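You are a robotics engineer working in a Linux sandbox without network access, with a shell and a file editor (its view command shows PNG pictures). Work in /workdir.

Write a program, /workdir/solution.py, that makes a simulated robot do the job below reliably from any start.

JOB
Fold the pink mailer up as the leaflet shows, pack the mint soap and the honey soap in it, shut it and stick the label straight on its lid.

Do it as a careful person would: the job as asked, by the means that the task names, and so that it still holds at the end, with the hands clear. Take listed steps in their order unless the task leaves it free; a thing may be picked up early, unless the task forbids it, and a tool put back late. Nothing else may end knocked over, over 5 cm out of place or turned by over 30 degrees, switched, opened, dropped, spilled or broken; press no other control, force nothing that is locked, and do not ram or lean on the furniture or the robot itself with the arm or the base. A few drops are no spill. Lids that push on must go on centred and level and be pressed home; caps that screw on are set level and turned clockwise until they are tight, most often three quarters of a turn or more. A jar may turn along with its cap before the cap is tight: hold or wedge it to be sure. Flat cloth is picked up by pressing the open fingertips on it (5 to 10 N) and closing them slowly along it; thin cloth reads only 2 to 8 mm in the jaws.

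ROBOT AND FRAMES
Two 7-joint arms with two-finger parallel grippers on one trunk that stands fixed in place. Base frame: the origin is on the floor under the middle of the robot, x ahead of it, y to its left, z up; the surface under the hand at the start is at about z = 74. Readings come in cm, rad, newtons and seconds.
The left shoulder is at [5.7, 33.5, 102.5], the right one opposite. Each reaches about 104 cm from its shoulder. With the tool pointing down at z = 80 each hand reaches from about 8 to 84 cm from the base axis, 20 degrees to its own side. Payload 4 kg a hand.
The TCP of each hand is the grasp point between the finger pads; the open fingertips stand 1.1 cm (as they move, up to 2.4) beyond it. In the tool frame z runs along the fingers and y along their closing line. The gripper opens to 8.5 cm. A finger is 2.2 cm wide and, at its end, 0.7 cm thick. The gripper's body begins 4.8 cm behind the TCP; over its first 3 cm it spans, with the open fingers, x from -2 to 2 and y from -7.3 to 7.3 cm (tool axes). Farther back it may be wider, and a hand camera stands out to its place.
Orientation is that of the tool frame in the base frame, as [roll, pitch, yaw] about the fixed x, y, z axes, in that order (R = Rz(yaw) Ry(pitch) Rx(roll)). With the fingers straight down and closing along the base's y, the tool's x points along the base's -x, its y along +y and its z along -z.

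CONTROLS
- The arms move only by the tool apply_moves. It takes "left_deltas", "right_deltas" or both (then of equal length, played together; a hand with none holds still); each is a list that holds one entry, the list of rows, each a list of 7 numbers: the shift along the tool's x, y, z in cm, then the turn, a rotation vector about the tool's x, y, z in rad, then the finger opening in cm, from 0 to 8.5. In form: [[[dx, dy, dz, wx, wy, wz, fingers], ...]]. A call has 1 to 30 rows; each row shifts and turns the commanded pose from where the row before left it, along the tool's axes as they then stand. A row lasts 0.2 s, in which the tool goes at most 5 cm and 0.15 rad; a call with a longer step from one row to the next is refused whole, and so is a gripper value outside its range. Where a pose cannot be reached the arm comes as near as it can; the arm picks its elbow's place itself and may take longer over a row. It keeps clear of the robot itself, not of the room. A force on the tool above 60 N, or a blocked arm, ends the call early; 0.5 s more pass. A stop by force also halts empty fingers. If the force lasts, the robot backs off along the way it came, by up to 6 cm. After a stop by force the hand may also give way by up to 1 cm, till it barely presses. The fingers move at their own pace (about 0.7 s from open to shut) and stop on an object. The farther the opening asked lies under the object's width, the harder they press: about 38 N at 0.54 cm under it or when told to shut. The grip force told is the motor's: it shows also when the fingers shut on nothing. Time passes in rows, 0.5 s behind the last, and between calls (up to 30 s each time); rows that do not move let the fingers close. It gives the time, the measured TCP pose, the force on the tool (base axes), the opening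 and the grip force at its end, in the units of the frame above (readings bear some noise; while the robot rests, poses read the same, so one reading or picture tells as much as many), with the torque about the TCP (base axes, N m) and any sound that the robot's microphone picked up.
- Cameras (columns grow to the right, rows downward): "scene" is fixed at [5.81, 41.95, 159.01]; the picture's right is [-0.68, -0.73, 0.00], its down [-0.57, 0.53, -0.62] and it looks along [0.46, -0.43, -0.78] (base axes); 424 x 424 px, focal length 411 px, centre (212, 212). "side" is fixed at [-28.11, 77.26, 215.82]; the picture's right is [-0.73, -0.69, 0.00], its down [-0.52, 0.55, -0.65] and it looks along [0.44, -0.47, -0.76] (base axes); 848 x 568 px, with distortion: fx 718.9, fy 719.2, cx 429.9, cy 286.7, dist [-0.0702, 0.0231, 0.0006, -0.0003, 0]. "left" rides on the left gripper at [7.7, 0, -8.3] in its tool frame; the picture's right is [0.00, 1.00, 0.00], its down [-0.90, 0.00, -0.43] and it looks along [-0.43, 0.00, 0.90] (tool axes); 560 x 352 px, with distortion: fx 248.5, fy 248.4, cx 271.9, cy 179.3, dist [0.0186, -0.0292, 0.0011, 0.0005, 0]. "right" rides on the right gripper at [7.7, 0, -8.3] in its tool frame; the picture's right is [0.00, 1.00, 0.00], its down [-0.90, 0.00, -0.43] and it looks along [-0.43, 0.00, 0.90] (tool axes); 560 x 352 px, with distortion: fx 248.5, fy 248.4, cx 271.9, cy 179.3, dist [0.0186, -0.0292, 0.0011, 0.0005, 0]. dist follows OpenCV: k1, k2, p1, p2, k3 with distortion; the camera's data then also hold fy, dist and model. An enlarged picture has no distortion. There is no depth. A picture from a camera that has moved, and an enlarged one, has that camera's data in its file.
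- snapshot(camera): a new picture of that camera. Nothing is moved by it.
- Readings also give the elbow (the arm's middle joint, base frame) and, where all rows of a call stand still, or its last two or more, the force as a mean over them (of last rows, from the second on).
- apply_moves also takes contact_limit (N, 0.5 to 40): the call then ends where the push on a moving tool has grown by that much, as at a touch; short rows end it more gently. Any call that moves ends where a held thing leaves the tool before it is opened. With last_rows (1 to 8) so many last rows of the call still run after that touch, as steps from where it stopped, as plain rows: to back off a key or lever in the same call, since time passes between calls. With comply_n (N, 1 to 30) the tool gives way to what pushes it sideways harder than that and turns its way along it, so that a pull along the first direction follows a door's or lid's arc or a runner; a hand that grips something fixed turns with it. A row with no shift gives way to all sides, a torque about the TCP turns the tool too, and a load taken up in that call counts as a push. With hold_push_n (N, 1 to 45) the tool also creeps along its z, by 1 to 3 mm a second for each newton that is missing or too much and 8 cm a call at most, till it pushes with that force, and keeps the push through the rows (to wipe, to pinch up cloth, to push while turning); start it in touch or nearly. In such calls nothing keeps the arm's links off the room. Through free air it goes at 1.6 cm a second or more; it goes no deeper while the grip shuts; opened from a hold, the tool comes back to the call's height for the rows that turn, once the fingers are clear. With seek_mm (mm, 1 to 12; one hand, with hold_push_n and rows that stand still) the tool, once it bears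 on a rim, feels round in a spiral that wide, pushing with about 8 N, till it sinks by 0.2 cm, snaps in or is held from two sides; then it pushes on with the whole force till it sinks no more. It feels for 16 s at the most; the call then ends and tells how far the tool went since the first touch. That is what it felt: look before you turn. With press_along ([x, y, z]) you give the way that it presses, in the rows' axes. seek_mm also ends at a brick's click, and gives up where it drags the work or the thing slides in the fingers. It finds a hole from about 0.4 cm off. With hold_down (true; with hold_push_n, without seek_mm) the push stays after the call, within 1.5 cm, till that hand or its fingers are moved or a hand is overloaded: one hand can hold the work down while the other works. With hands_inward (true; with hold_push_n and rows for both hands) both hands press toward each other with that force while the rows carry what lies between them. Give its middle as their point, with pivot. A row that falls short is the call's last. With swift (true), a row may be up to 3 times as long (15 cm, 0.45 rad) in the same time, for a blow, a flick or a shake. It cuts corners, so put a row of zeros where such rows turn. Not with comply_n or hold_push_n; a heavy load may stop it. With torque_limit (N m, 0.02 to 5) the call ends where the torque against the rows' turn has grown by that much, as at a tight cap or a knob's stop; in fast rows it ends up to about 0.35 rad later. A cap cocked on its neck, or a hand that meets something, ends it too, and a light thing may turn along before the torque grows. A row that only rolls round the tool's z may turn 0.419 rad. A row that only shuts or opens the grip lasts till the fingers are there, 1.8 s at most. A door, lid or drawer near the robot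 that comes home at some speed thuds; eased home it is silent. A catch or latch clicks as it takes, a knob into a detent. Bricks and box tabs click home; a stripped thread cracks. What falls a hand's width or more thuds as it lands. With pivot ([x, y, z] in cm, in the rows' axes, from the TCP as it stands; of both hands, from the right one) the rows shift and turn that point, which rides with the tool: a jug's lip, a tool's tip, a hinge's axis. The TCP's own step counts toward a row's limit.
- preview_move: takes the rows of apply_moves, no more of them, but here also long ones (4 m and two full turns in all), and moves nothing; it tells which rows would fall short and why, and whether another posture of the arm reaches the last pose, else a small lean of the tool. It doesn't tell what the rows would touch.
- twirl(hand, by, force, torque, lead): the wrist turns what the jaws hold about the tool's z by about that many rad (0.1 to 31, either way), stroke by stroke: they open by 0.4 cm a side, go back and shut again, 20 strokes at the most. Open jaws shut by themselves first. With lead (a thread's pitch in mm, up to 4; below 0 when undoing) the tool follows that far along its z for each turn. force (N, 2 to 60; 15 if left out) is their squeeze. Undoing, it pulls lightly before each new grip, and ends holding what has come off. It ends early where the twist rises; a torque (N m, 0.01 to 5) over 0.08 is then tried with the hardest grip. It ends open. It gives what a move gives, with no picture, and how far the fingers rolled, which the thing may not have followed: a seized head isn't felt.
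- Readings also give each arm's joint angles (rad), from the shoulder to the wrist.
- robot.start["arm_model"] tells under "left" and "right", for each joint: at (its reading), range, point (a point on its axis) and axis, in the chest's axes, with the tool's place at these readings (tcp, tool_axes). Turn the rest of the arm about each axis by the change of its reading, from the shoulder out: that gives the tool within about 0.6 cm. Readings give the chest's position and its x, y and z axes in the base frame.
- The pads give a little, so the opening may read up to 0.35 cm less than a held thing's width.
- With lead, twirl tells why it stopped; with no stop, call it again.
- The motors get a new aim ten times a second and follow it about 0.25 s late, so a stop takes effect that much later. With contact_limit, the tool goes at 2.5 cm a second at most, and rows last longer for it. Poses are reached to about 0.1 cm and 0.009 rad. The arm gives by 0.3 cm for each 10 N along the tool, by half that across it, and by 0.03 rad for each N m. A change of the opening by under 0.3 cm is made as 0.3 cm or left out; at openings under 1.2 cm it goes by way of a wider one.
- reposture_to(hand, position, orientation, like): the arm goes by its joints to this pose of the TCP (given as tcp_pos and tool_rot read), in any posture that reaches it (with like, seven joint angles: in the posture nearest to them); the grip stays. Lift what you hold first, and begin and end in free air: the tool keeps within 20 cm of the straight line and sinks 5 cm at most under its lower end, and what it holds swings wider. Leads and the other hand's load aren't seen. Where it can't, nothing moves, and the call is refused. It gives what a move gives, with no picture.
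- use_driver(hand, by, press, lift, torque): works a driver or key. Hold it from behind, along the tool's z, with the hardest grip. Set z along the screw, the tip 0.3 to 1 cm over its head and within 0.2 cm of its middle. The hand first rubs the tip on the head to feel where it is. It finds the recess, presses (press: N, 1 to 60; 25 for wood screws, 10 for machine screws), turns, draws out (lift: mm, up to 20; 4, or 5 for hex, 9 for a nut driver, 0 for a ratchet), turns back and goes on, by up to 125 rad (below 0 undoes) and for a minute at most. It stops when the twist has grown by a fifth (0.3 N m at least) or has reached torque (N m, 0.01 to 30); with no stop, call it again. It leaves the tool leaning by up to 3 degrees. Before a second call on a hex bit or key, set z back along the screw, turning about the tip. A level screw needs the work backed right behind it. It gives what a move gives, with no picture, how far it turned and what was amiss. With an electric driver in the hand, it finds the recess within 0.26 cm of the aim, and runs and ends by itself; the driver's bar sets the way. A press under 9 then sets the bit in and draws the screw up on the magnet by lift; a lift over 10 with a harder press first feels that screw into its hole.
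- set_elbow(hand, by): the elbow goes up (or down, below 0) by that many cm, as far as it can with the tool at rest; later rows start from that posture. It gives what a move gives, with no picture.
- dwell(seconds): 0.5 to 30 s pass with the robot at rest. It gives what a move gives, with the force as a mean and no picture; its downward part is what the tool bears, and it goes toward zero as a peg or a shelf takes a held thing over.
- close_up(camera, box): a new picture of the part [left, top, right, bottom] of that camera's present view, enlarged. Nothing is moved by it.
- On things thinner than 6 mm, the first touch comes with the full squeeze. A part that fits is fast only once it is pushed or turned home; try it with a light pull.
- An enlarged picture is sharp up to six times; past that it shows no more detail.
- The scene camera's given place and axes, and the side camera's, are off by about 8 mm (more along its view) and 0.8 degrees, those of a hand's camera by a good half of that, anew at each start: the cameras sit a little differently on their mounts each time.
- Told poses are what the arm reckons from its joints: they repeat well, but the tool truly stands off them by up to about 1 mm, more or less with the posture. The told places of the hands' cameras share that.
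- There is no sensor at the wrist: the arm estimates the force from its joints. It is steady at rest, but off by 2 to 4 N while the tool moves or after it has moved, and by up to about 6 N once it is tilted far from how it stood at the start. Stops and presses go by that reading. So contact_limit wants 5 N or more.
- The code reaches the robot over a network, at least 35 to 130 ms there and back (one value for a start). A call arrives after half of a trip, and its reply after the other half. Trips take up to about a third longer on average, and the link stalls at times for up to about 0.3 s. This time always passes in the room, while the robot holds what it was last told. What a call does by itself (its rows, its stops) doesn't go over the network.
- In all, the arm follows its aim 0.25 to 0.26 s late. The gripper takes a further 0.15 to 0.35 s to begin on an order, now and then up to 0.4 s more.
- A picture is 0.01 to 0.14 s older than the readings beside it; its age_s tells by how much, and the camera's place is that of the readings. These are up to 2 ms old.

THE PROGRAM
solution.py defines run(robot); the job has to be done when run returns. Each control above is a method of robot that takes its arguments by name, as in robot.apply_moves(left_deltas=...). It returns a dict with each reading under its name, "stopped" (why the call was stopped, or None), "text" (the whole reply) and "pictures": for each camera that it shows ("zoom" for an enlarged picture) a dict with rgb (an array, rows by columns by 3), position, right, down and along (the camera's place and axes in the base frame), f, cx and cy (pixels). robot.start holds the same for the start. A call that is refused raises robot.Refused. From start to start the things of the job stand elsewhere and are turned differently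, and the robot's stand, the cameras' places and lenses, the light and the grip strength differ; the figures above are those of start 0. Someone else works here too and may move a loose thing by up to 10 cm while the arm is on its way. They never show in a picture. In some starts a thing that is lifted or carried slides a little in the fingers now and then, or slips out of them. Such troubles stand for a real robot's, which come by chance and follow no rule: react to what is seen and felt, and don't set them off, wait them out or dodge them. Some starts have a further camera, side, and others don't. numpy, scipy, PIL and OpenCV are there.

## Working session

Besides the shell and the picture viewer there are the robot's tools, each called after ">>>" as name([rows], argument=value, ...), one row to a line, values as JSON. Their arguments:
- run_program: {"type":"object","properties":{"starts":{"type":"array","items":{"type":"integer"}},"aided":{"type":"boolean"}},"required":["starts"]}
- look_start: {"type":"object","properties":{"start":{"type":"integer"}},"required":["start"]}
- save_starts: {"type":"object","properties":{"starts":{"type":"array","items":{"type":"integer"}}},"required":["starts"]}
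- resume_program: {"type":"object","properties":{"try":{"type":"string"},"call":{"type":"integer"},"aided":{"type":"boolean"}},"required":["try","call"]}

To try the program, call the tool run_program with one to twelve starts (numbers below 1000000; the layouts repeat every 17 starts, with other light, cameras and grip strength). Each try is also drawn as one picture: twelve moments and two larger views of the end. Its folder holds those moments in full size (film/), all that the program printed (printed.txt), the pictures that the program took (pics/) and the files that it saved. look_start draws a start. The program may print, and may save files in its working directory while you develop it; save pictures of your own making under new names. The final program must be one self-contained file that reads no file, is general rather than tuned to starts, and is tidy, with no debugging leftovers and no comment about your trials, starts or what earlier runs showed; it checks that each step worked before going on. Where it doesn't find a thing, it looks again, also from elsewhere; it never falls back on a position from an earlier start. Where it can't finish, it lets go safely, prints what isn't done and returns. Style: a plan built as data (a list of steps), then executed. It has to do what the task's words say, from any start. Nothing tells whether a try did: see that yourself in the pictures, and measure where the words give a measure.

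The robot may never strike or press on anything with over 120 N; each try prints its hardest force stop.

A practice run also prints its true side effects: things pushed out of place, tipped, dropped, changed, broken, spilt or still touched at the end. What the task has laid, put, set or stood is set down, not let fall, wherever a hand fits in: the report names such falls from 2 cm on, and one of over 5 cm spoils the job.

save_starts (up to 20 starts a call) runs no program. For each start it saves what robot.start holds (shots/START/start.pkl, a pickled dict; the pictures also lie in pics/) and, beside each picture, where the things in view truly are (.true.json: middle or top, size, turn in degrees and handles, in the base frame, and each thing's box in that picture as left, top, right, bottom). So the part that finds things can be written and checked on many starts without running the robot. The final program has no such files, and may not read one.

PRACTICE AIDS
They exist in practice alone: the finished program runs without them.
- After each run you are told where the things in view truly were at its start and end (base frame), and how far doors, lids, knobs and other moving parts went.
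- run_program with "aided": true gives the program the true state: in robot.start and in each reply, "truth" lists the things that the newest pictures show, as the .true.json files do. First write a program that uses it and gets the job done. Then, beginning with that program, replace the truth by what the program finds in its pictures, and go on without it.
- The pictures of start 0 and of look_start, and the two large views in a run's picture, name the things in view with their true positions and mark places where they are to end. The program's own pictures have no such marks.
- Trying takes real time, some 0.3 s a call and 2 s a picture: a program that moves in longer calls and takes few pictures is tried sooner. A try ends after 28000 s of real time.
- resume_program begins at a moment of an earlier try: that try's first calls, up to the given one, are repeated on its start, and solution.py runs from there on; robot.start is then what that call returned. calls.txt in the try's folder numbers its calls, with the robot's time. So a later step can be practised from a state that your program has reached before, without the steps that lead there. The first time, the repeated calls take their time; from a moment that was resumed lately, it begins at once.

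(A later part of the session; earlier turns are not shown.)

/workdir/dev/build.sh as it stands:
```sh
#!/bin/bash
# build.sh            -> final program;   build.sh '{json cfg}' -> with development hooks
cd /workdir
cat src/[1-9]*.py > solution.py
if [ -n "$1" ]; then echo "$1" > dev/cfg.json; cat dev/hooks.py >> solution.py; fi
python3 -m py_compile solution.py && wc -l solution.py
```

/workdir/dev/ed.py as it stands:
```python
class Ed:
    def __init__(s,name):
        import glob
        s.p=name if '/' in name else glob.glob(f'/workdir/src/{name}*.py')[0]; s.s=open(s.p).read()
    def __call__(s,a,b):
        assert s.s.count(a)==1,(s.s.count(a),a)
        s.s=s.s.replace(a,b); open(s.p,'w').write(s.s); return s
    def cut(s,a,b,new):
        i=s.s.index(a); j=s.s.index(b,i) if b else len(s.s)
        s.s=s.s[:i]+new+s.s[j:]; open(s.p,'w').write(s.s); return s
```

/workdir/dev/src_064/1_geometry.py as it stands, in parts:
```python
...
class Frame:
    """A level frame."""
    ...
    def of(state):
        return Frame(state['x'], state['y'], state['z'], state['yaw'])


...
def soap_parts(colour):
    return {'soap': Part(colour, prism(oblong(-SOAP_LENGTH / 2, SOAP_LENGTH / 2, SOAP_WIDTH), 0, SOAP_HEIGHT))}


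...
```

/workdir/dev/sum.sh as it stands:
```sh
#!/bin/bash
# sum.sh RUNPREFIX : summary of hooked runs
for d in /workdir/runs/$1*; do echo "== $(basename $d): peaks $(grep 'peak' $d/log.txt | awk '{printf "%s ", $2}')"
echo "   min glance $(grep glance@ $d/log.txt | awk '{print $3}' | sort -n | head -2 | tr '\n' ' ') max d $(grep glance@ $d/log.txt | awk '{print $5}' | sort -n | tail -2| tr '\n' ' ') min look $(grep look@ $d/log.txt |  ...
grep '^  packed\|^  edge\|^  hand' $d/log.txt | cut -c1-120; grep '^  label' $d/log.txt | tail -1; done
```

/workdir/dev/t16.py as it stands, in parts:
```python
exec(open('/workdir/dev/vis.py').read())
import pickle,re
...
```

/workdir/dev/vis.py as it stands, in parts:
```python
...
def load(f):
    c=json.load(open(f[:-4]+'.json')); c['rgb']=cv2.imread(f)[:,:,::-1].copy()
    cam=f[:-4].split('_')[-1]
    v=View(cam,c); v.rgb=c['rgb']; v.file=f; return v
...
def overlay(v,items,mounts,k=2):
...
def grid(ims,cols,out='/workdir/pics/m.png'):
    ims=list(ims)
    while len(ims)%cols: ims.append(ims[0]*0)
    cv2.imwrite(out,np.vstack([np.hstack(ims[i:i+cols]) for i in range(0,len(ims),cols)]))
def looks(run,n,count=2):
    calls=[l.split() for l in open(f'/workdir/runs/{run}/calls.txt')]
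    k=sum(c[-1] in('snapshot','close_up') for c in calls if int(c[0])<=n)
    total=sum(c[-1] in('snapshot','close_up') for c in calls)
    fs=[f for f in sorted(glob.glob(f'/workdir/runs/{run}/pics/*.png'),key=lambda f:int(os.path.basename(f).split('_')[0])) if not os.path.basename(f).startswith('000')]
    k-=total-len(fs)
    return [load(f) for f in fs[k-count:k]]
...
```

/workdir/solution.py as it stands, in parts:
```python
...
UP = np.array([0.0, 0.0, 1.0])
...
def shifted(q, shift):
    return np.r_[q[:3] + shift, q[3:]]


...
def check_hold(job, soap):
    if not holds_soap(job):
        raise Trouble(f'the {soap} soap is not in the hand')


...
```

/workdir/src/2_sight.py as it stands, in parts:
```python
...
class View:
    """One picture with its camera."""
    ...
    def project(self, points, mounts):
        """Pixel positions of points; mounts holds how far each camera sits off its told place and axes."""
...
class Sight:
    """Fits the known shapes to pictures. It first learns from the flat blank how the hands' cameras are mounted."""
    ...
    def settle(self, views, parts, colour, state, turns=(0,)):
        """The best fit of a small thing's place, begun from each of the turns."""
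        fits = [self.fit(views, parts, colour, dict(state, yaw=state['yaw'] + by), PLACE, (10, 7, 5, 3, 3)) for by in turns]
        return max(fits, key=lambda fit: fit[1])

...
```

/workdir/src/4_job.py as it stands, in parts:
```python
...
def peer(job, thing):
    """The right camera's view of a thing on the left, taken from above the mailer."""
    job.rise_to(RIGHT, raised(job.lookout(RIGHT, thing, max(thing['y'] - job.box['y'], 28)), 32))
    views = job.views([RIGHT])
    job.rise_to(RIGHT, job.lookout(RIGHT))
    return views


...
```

```bash
cd /workdir && dev/sum.sh 074; echo; grep -n 'STEP 1 ' -A12 runs/074_start12/log.txt | cut -c1-110; echo; grep -n 'STEP 11 ' -A16 runs/074_start12/log.txt | cut -c1-70; echo; grep -n 'STEP 12 ' -A26 runs/074_start267/log.txt | cut -c1-70
```

```text
== 074_start12: peaks 0 28 4 15 33 25 3 4 4 6 6 10 4 6 5 3 8 4 10 3 
   min glance 0.70 0.72  max d 0.26 0.27  min look 0.78 0.83  straighten 3
  edges 30.0 76.5 places 42.5 48 1.1
  packed 4.3 [0.2 4.1 1.2]
  packed -2.0 [-0.  -2.   1.2]
  hand (1, 68)
  edge@452 9.00 9.00 99.0 ag 0.68 roll -5 true label [ 0.3 -2.1  7.2] yaw -1.0 tilt 18
  label [ 0.1 -1.8  5.7] yaw -3.4 ag 1.00 true label [ 0.  -1.9  5.6] yaw -2.0 tilt 3
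== 074_start267: peaks 0 3 2 15 31 24 3 4 2 5 6 2 8 3 3 3 8 3 7 4 
   min glance 0.42 0.58  max d 0.38 0.52  min look 0.85 0.92  straighten 3
  edges 30.0 77.0 places 42.5 48 1.1
  packed 4.3 [0.2 4.  1.2]
  packed -2.0 [-0.2 -2.   1.2]
  hand (1, 68)
  edge@477 0.22 0.21 0.4 ag 0.86 roll 1 true label [ 0.4 -2.1  7.2] yaw -1.0 tilt 19
  edge@481 0.02 -0.01 -0.2 ag 0.85 roll 2 true label [ 0.2 -2.3  7.2] yaw -1.0 tilt 18
  label [-0.1 -2.4  5.7] yaw -0.5 ag 1.00 true label [-0.1 -2.2  5.6] yaw -2.0 tilt 3

4:STEP 1 call 11 t12 move the mint soap out of the way
5-    15 t32 soap_in_hand:857 l[1 0 1]g6.99 r[ 1  0 -2]g8.52  box[0.1 0.1] -0/0 
6-  glance@16 ag 0.80 d 0.27 -1.2 mint soap
7-    17 t34 soap_in_hand:859 l[ 2 -9 26]g7.44 r[ 1  0 -2]g8.52  box[0.1 0.1] -0/0 
8-    18 t36 grip:597 l[0 0 4]g5.68 r[ 1 -1 -1]g8.52  box[0.1 0.1] -0/0 
9-    19 t37 grip:597 l[1 1 4]g4.28 r[ 1  0 -2]g8.52  box[0.1 0.1] -0/0 
10-    20 t38 lift:600 l[0 0 4]g4.45 r[ 1 -1 -2]g8.52  box[0.1 0.1] -0/0 stopped in row 1 (left hand): the hel
11-    21 t39 lift:600 l[1 3 3]g4.28 r[ 1 -1 -2]g8.52  box[0.1 0.1] -0/0 
12-    22 t40 back_off:603 l[ 0  1 -1]g4.16 r[ 1 -1 -2]g8.52  box[0.1 0.1] -0/0 
13-    23 t42 rise_to:661 l[1 0 2]g8.48 r[ 1  0 -2]g8.52  box[0.1 0.1] -0/0 
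14-    27 t53 soap_in_hand:857 l[1 1 1]g7.09 r[ 1  1 -1]g8.52  box[0.1 0.1] -0/0 
15-  glance@28 ag 0.87 d 0.26 -0.7 mint soap
16-    29 t55 soap_in_hand:859 l[1 1 2]g7.09 r[ 2  0 -1]g8.52  box[0.1 0.1] -0/0 

225:STEP 11 call 289 t556 pack the mint soap
226-    293 t562 soap_in_hand:857 l[0 0 1]g6.99 r[ 2 -1  0]g8.52 B89 l
227-  glance@294 ag 0.93 d 0.15 0.1 mint soap
228-    295 t564 soap_in_hand:859 l[-1 -1  2]g6.99 r[ 3 -1 -1]g8.52 B8
229-    296 t565 grip:597 l[ 1  0 -1]g5.28 r[ 2 -1 -1]g8.52 B89 lbe89 
230-    297 t566 grip:597 l[2 1 0]g4.80 r[ 2 -1  0]g8.52 B89 lbe89 lfe
231-    298 t567 pack_soap:1191 l[1 1 0]g4.20 r[ 2 -1  0]g8.52 B89 F89
232-    299 t570 pack_soap:1191 l[0 0 1]g4.20 r[ 3 -1  0]g8.52 B89 F89
233-    300 t571 lift:600 l[0 0 0]g4.20 r[ 3 -1  0]g8.52 B89 F89 lbe89
234-    301 t572 back_off:603 l[1 1 0]g4.20 r[ 3 -1  0]g8.52 B89 F89 l
235-    302 t574 rise_to:661 l[-2  0  0]g8.52 r[3 0 0]g8.52 lbe89 li91
236-  look@305 (48.6 1.0 -0.3) ag 0.98 err 0.08 0.10 -0.3 F89/? B90/? 
237-    311 t583 soap_in_hand:857 l[2 0 2]g7.05 r[ 3 -1  0]g8.52 F89 l
238-  glance@312 ag 0.90 d 0.07 -0.4 mint soap
239-    313 t584 soap_in_hand:859 l[0 0 2]g7.05 r[ 3 -1 -1]g8.52 B89 F
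240-    314 t586 grip:597 l[1 1 1]g5.32 r[ 3 -1  0]g8.52 B89 F89 lbe89
241-    315 t587 grip:597 l[1 0 1]g4.80 r[ 3 -1  0]g8.52 B89 F89 lbe89

244:STEP 12 call 330 t628 pack the honey soap
245-    337 t640 soap_in_hand:857 l[0 1 0]g7.00 r[-1  1  0]g8.52 lbe89
246-  glance@338 ag 0.58 d 0.30 0.1 honey soap
247-    339 t642 soap_in_hand:859 l[ 1 -2  8]g7.36 r[ 0  1 -1]g8.52 lb
248-    340 t643 grip:597 l[1 2 5]g5.64 r[ 0  1 -1]g8.52 lbe89 lfe89 l
249-    341 t645 grip:597 l[0 0 4]g4.56 r[-1  1 -1]g8.52 lbe89 lfe89 l
250-    342 t649 pack_soap:1191 l[0 0 0]g4.24 r[-1  1  0]g8.52 B89 F89
251-    343 t650 lift:600 l[ 0 -1 -1]g4.24 r[-1  1  0]g8.52 B89 F89 lt
252-    344 t651 back_off:603 l[0 0 0]g4.24 r[-1  1  1]g8.52 B89 F89 l
253-    345 t653 rise_to:661 l[ 1 -2  0]g8.52 r[-2  1  0]g8.52 lbe89 l
254-  look@348 (47.9 1.1 0.3) ag 0.97 err 0.05 0.09 0.3 F89/? B90/? lf
255-    357 t668 soap_in_hand:857 l[0 0 0]g7.00 r[-2  0 -1]g8.52 lbe89
256-  glance@358 ag 0.42 d 0.52 -1.3 honey soap
257-    359 t670 soap_in_hand:859 l[1 0 1]g7.00 r[-1  1 -1]g8.52 lbe89
258-    360 t671 grip:597 l[ 0  1 -1]g5.32 r[-1  1 -2]g8.52 lbe89 li91
259-    361 t672 grip:597 l[ 0  1 -1]g4.80 r[-1  1 -1]g8.52 lbe89 li91
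260-    362 t677 pack_soap:1191 l[0 1 0]g4.80 r[-1  1 -1]g8.52 B89 F89
261-  glance@364 ag 0.88 d 0.11 -0.2 mailer
262-    365 t680 pack_soap:1194 l[-1  1  0]g4.80 r[-1  1 -1]g8.52 B89 
263-    366 t681 grip:597 l[0 1 0]g5.52 r[-1  0 -1]g8.52 B89 F89 lfe89
264-    367 t683 back_off:603 l[0 0 1]g5.52 r[-1 -1 -1]g8.52 B89 F89 l
265-    368 t685 rise_to:661 l[ 1 -1 -1]g8.52 r[-1 -1  0]g8.52 lbe89 l
266-  look@371 (47.9 1.1 0.3) ag 0.97 err 0.06 0.11 0.3 F89/? B90/? lf
267-  packed -2.0 [-0.2 -2.   1.2]
268-  peak 8
269-STEP 13 call 373 t688 fold the right wing in
270-    374 t690 rise_to:661 l[ 1 -1  0]g4.52 r[-1 -1  0]g8.52 lt88 L1
```

View /workdir/runs/074_start267/film.png

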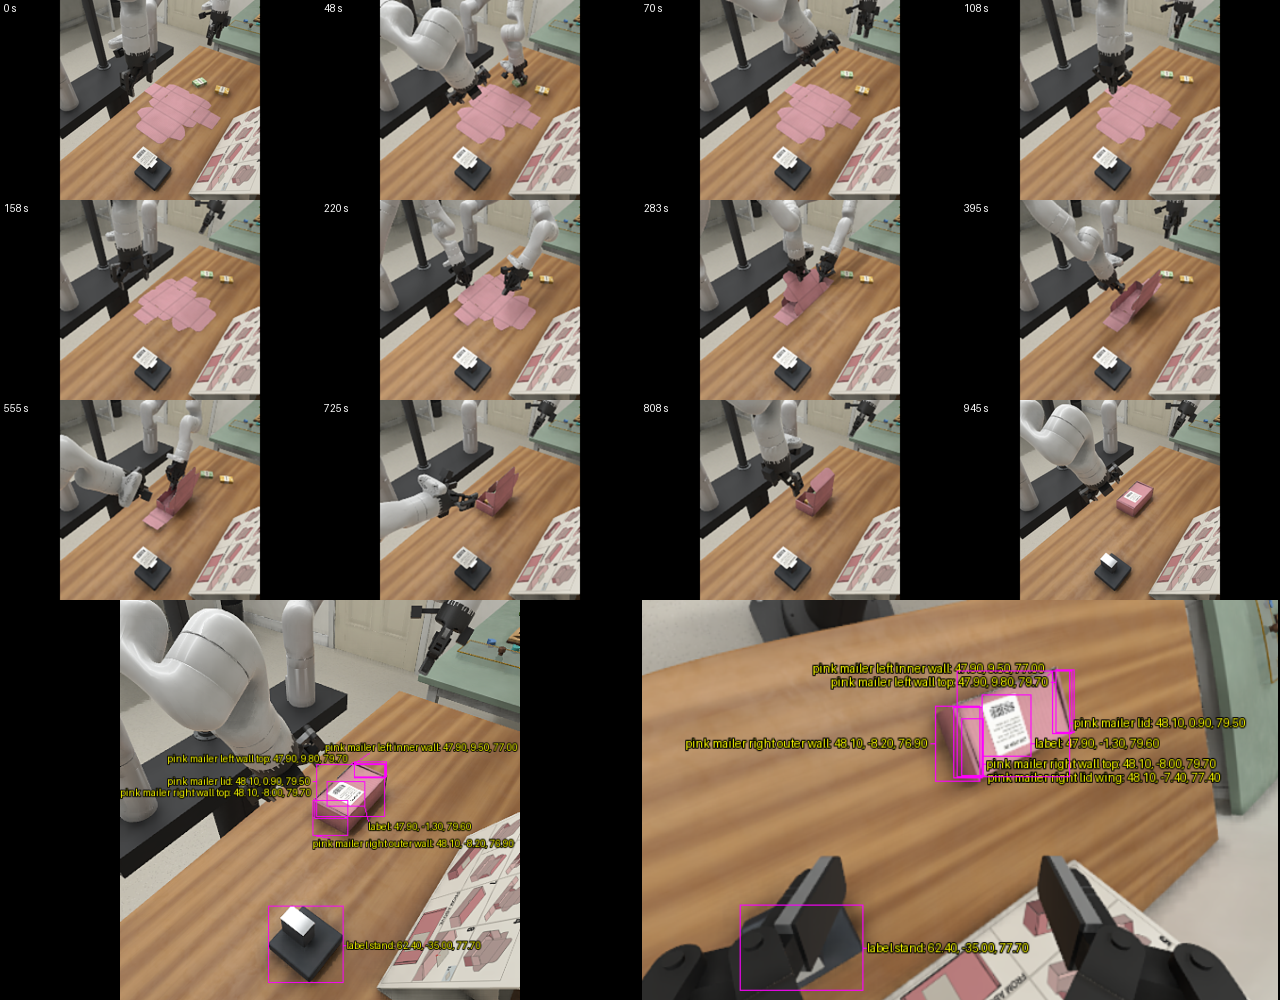

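```bash
cd /workdir
grep -n 'STEP 1 ' -A6 runs/073_start267/log.txt | cut -c1-90; grep -n 'STEP 2 ' -A8 runs/073_start12/log.txt | cut -c1-90; grep -n 'STEP 1 ' -A8 runs/073_start12/log.txt | cut -c1-90
cat > /tmp/w6.py <<'EOF'
exec(open('/workdir/dev/vis.py').read())
import pickle
def job_at(run,step):
    o=pickle.load(open(f'runs/{run}/step_{step}.pkl','rb'))[0][2]
    J=object.__new__(Job); J.sight=Sight(); J.sight.mounts=o['sight'][2]['mounts']; J.table=object.__new__(Table); vars(J.table).update(o['table'][2]); J.soaps=o['soaps']; return J
ims=[]
for run,step,soap,calls in (('074_start12',1,'mint',[(13,),(16,),(25,),(28,)]),('074_start267',12,'honey',[(332,334),(338,),(352,354),(358,)])):
    J=job_at(run,step)
    snaps=[int(l.split()[0]) for l in open(f'runs/{run}/calls.txt') if l.split()[-1]=='snapshot']
    lo,hi=calls[0][0]-2,calls[-1][0]
    ns=[n for n in snaps if lo<=n<=hi]; print(run,ns,J.soaps[soap])
    for n in ns:
        v=looks(run,n,1)[0]
        if v.camera!='left': continue
        st,ag=J.sight.settle([v],soap_parts('pale'),'pale',J.soaps[soap],range(0,180,30))
        print('  ',n,{k:round(float(x),2) for k,x in st.items()},'ag %.2f'%ag)
        im=overlay(v,[(soap_parts('pale'),'pale',st)],J.sight.mounts,3); c=(v.project(Frame.of(st).origin,J.sight.mounts)*3).astype(int)
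        im=cv2.copyMakeBorder(im,400,400,400,400,cv2.BORDER_CONSTANT); c=np.clip(c,0,[1680,1056])+400
        im=im[c[1]-190:c[1]+190,c[0]-190:c[0]+190].copy(); cv2.putText(im,f'{run[-3:]} {n}',(5,20),0,0.6,(255,0,0),2); ims.append(cv2.resize(im,(280,280)))
grid(ims,4)
EOF
python3 /tmp/w6.py
```

```text
4:STEP 1 call 11 t14 move the mint soap out of the way
5-    18 t37 soap_in_hand:846 l[-1  0  1]g7.00 r[-1 -1  0]g8.52  box[0.1 0.1] -0/0 
6-  glance@19 ag 0.66 d 0.17 0.2 mint soap
7-    20 t38 soap_in_hand:848 l[ 0 -1  0]g7.00 r[-1 -1  0]g8.52  box[0.1 0.1] -0/0 
8-    21 t40 grip:597 l[-1 -1 -1]g5.32 r[-1 -1  0]g8.52  box[0.1 0.1] -0/0 
9-    22 t41 grip:597 l[-2  0 -1]g4.20 r[-1 -1  0]g8.52  box[0.1 0.1] -0/0 
10-    23 t42 lift:600 l[-1 -1  0]g4.20 r[-1 -1  0]g8.52  box[0.1 0.1] -0/0 
27:STEP 2 call 42 t67 move the honey soap out of the way
28-    46 t74 soap_in_hand:846 l[2 0 1]g7.09 r[ 1  1 -1]g8.52  box[0.1 0.1] -0/0 
29-  glance@47 ag 0.70 d 0.13 2.0 honey soap
30-    48 t75 soap_in_hand:848 l[2 1 8]g7.32 r[ 1  1 -1]g8.52  box[0.1 0.1] -0/0 
31-    49 t76 grip:597 l[2 0 0]g5.32 r[ 1  1 -1]g8.52  box[0.1 0.1] -0/0 
32-    50 t77 grip:597 l[2 1 1]g4.24 r[ 1  1 -1]g8.52  box[0.1 0.1] -0/0 
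33-    51 t78 lift:600 l[0 1 1]g4.24 r[ 1  1 -1]g8.52  box[0.1 0.1] -0/0 
34-    52 t79 back_off:603 l[-1  1  2]g4.20 r[ 1  1 -1]g8.52  box[0.1 0.1] -0/0 
35-    53 t81 rise_to:661 l[2 1 0]g8.52 r[ 1  1 -1]g8.52  box[0.1 0.1] -0/0 
4:STEP 1 call 11 t12 move the mint soap out of the way
5-    15 t32 soap_in_hand:846 l[1 0 2]g6.99 r[ 1  0 -2]g8.52  box[0.1 0.1] -0/0 
6-  glance@16 ag 0.82 d 0.26 -1.2 mint soap
7-    17 t34 soap_in_hand:848 l[2 0 2]g6.99 r[ 1  0 -1]g8.52  box[0.1 0.1] -0/0 
8-    18 t35 grip:597 l[1 1 1]g5.32 r[ 1  0 -1]g8.52  box[0.1 0.1] -0/0 
9-    19 t36 grip:597 l[0 1 0]g4.80 r[ 1  0 -1]g8.52  box[0.1 0.1] -0/0 
10-    20 t38 park_soap:886 l[2 1 2]g4.24 r[ 1  0 -2]g8.52  box[0.1 0.1] -0/0 stopped in r
11-    21 t39 park_soap:886 l[2 1 2]g4.24 r[ 2  0 -2]g8.52  box[0.1 0.1] -0/0 
12-    22 t40 park_soap:888 l[ 6  5 20]g4.56 r[ 1  0 -2]g8.52  box[0.1 0.1] -0/0 
074_start12 [11, 13, 16, 25, 28] {'z': 74.0, 'x': np.float64(50.91982026478719), 'y': np.float64(20.994957881966656), 'yaw': np.float64(68.97388188312067)}
   13 {'z': 74.0, 'x': 51.04, 'y': 21.05, 'yaw': 67.71} ag 1.00
   16 {'z': 74.0, 'x': 50.88, 'y': 21.28, 'yaw': 67.29} ag 0.82
   25 {'z': 74.0, 'x': 50.01, 'y': 20.78, 'yaw': 70.02} ag 1.00
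   28 {'z': 74.0, 'x': 51.17, 'y': 21.38, 'yaw': 159.5} ag 0.36
074_start267 [330, 332, 334, 338, 347, 348, 349, 350, 352, 354, 358] {'z': 74.0, 'x': np.float64(62.06001370558987), 'y': np.float64(32.57938117060905), 'yaw': np.float64(210.15503397865535)}
   332 {'z': 74.0, 'x': 62.05, 'y': 32.5, 'yaw': 209.05} ag 0.97
   338 {'z': 74.0, 'x': 61.76, 'y': 32.53, 'yaw': 210.24} ag 0.58
   347 {'z': 74.0, 'x': 65.14, 'y': 33.07, 'yaw': 211.46} ag 0.63
   349 {'z': 74.0, 'x': 64.2, 'y': 33.74, 'yaw': 302.29} ag 0.60
   352 {'z': 74.0, 'x': 65.07, 'y': 33.13, 'yaw': 214.44} ag 0.47
   358 {'z': 74.0, 'x': 62.03, 'y': 32.63, 'yaw': 297.88} ag 0.11
```

View /workdir/pics/m.png

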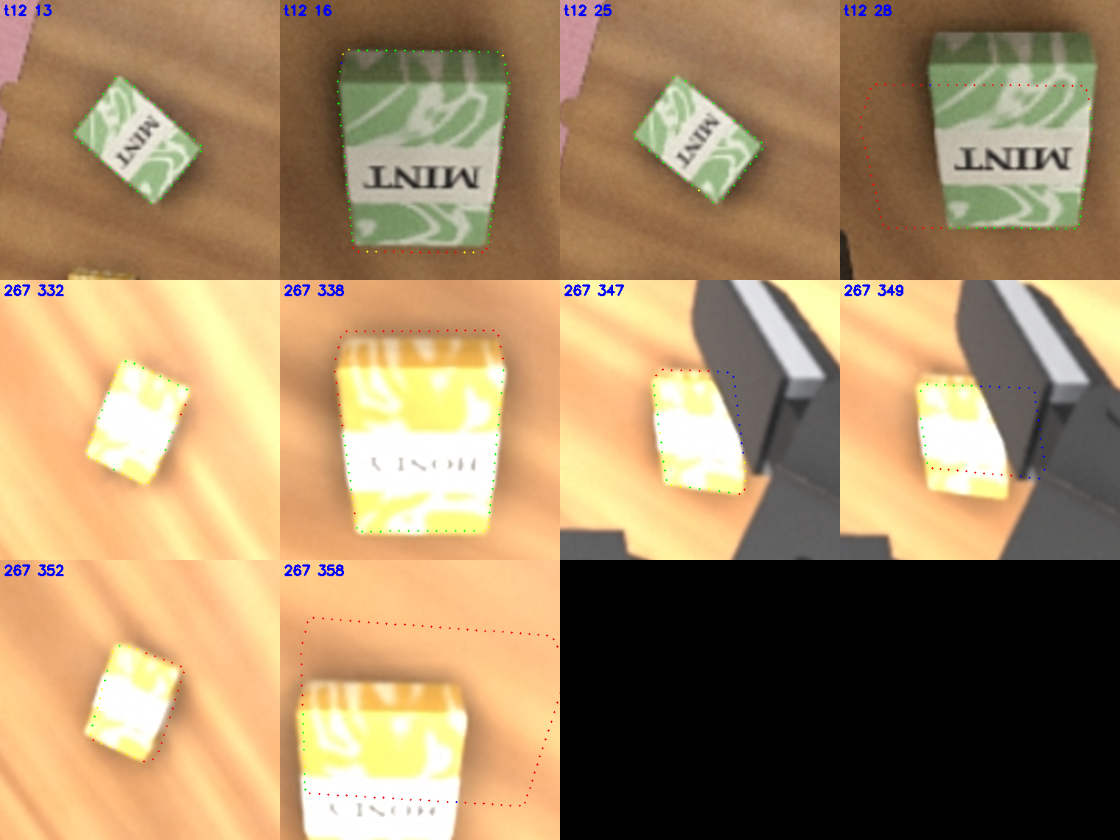

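```bash
cd /workdir && python3 - <<'EOF'
import sys; sys.path.insert(0,'dev')
from ed import Ed
Ed('4')('''shifted(put, UP * 3)], step=2.5)
        job.soaps[soap] = goal
''','''shifted(put, UP * 3)], step=2.5)
        check_hold(job, soap)
        job.soaps[soap] = goal
''')
EOF
dev/build.sh && cp solution.py dev/clean_075.py && md5sum solution.py && grep -c 'hooks\|truth\|pickle\|open(' solution.py; python3 -m pyflakes solution.py 2>&1 | head
```

```text
1519 solution.py
54e0f5a0ffde8309b2f8123c5449dc8d  solution.py
0
python3.13: No module named pyflakes
```

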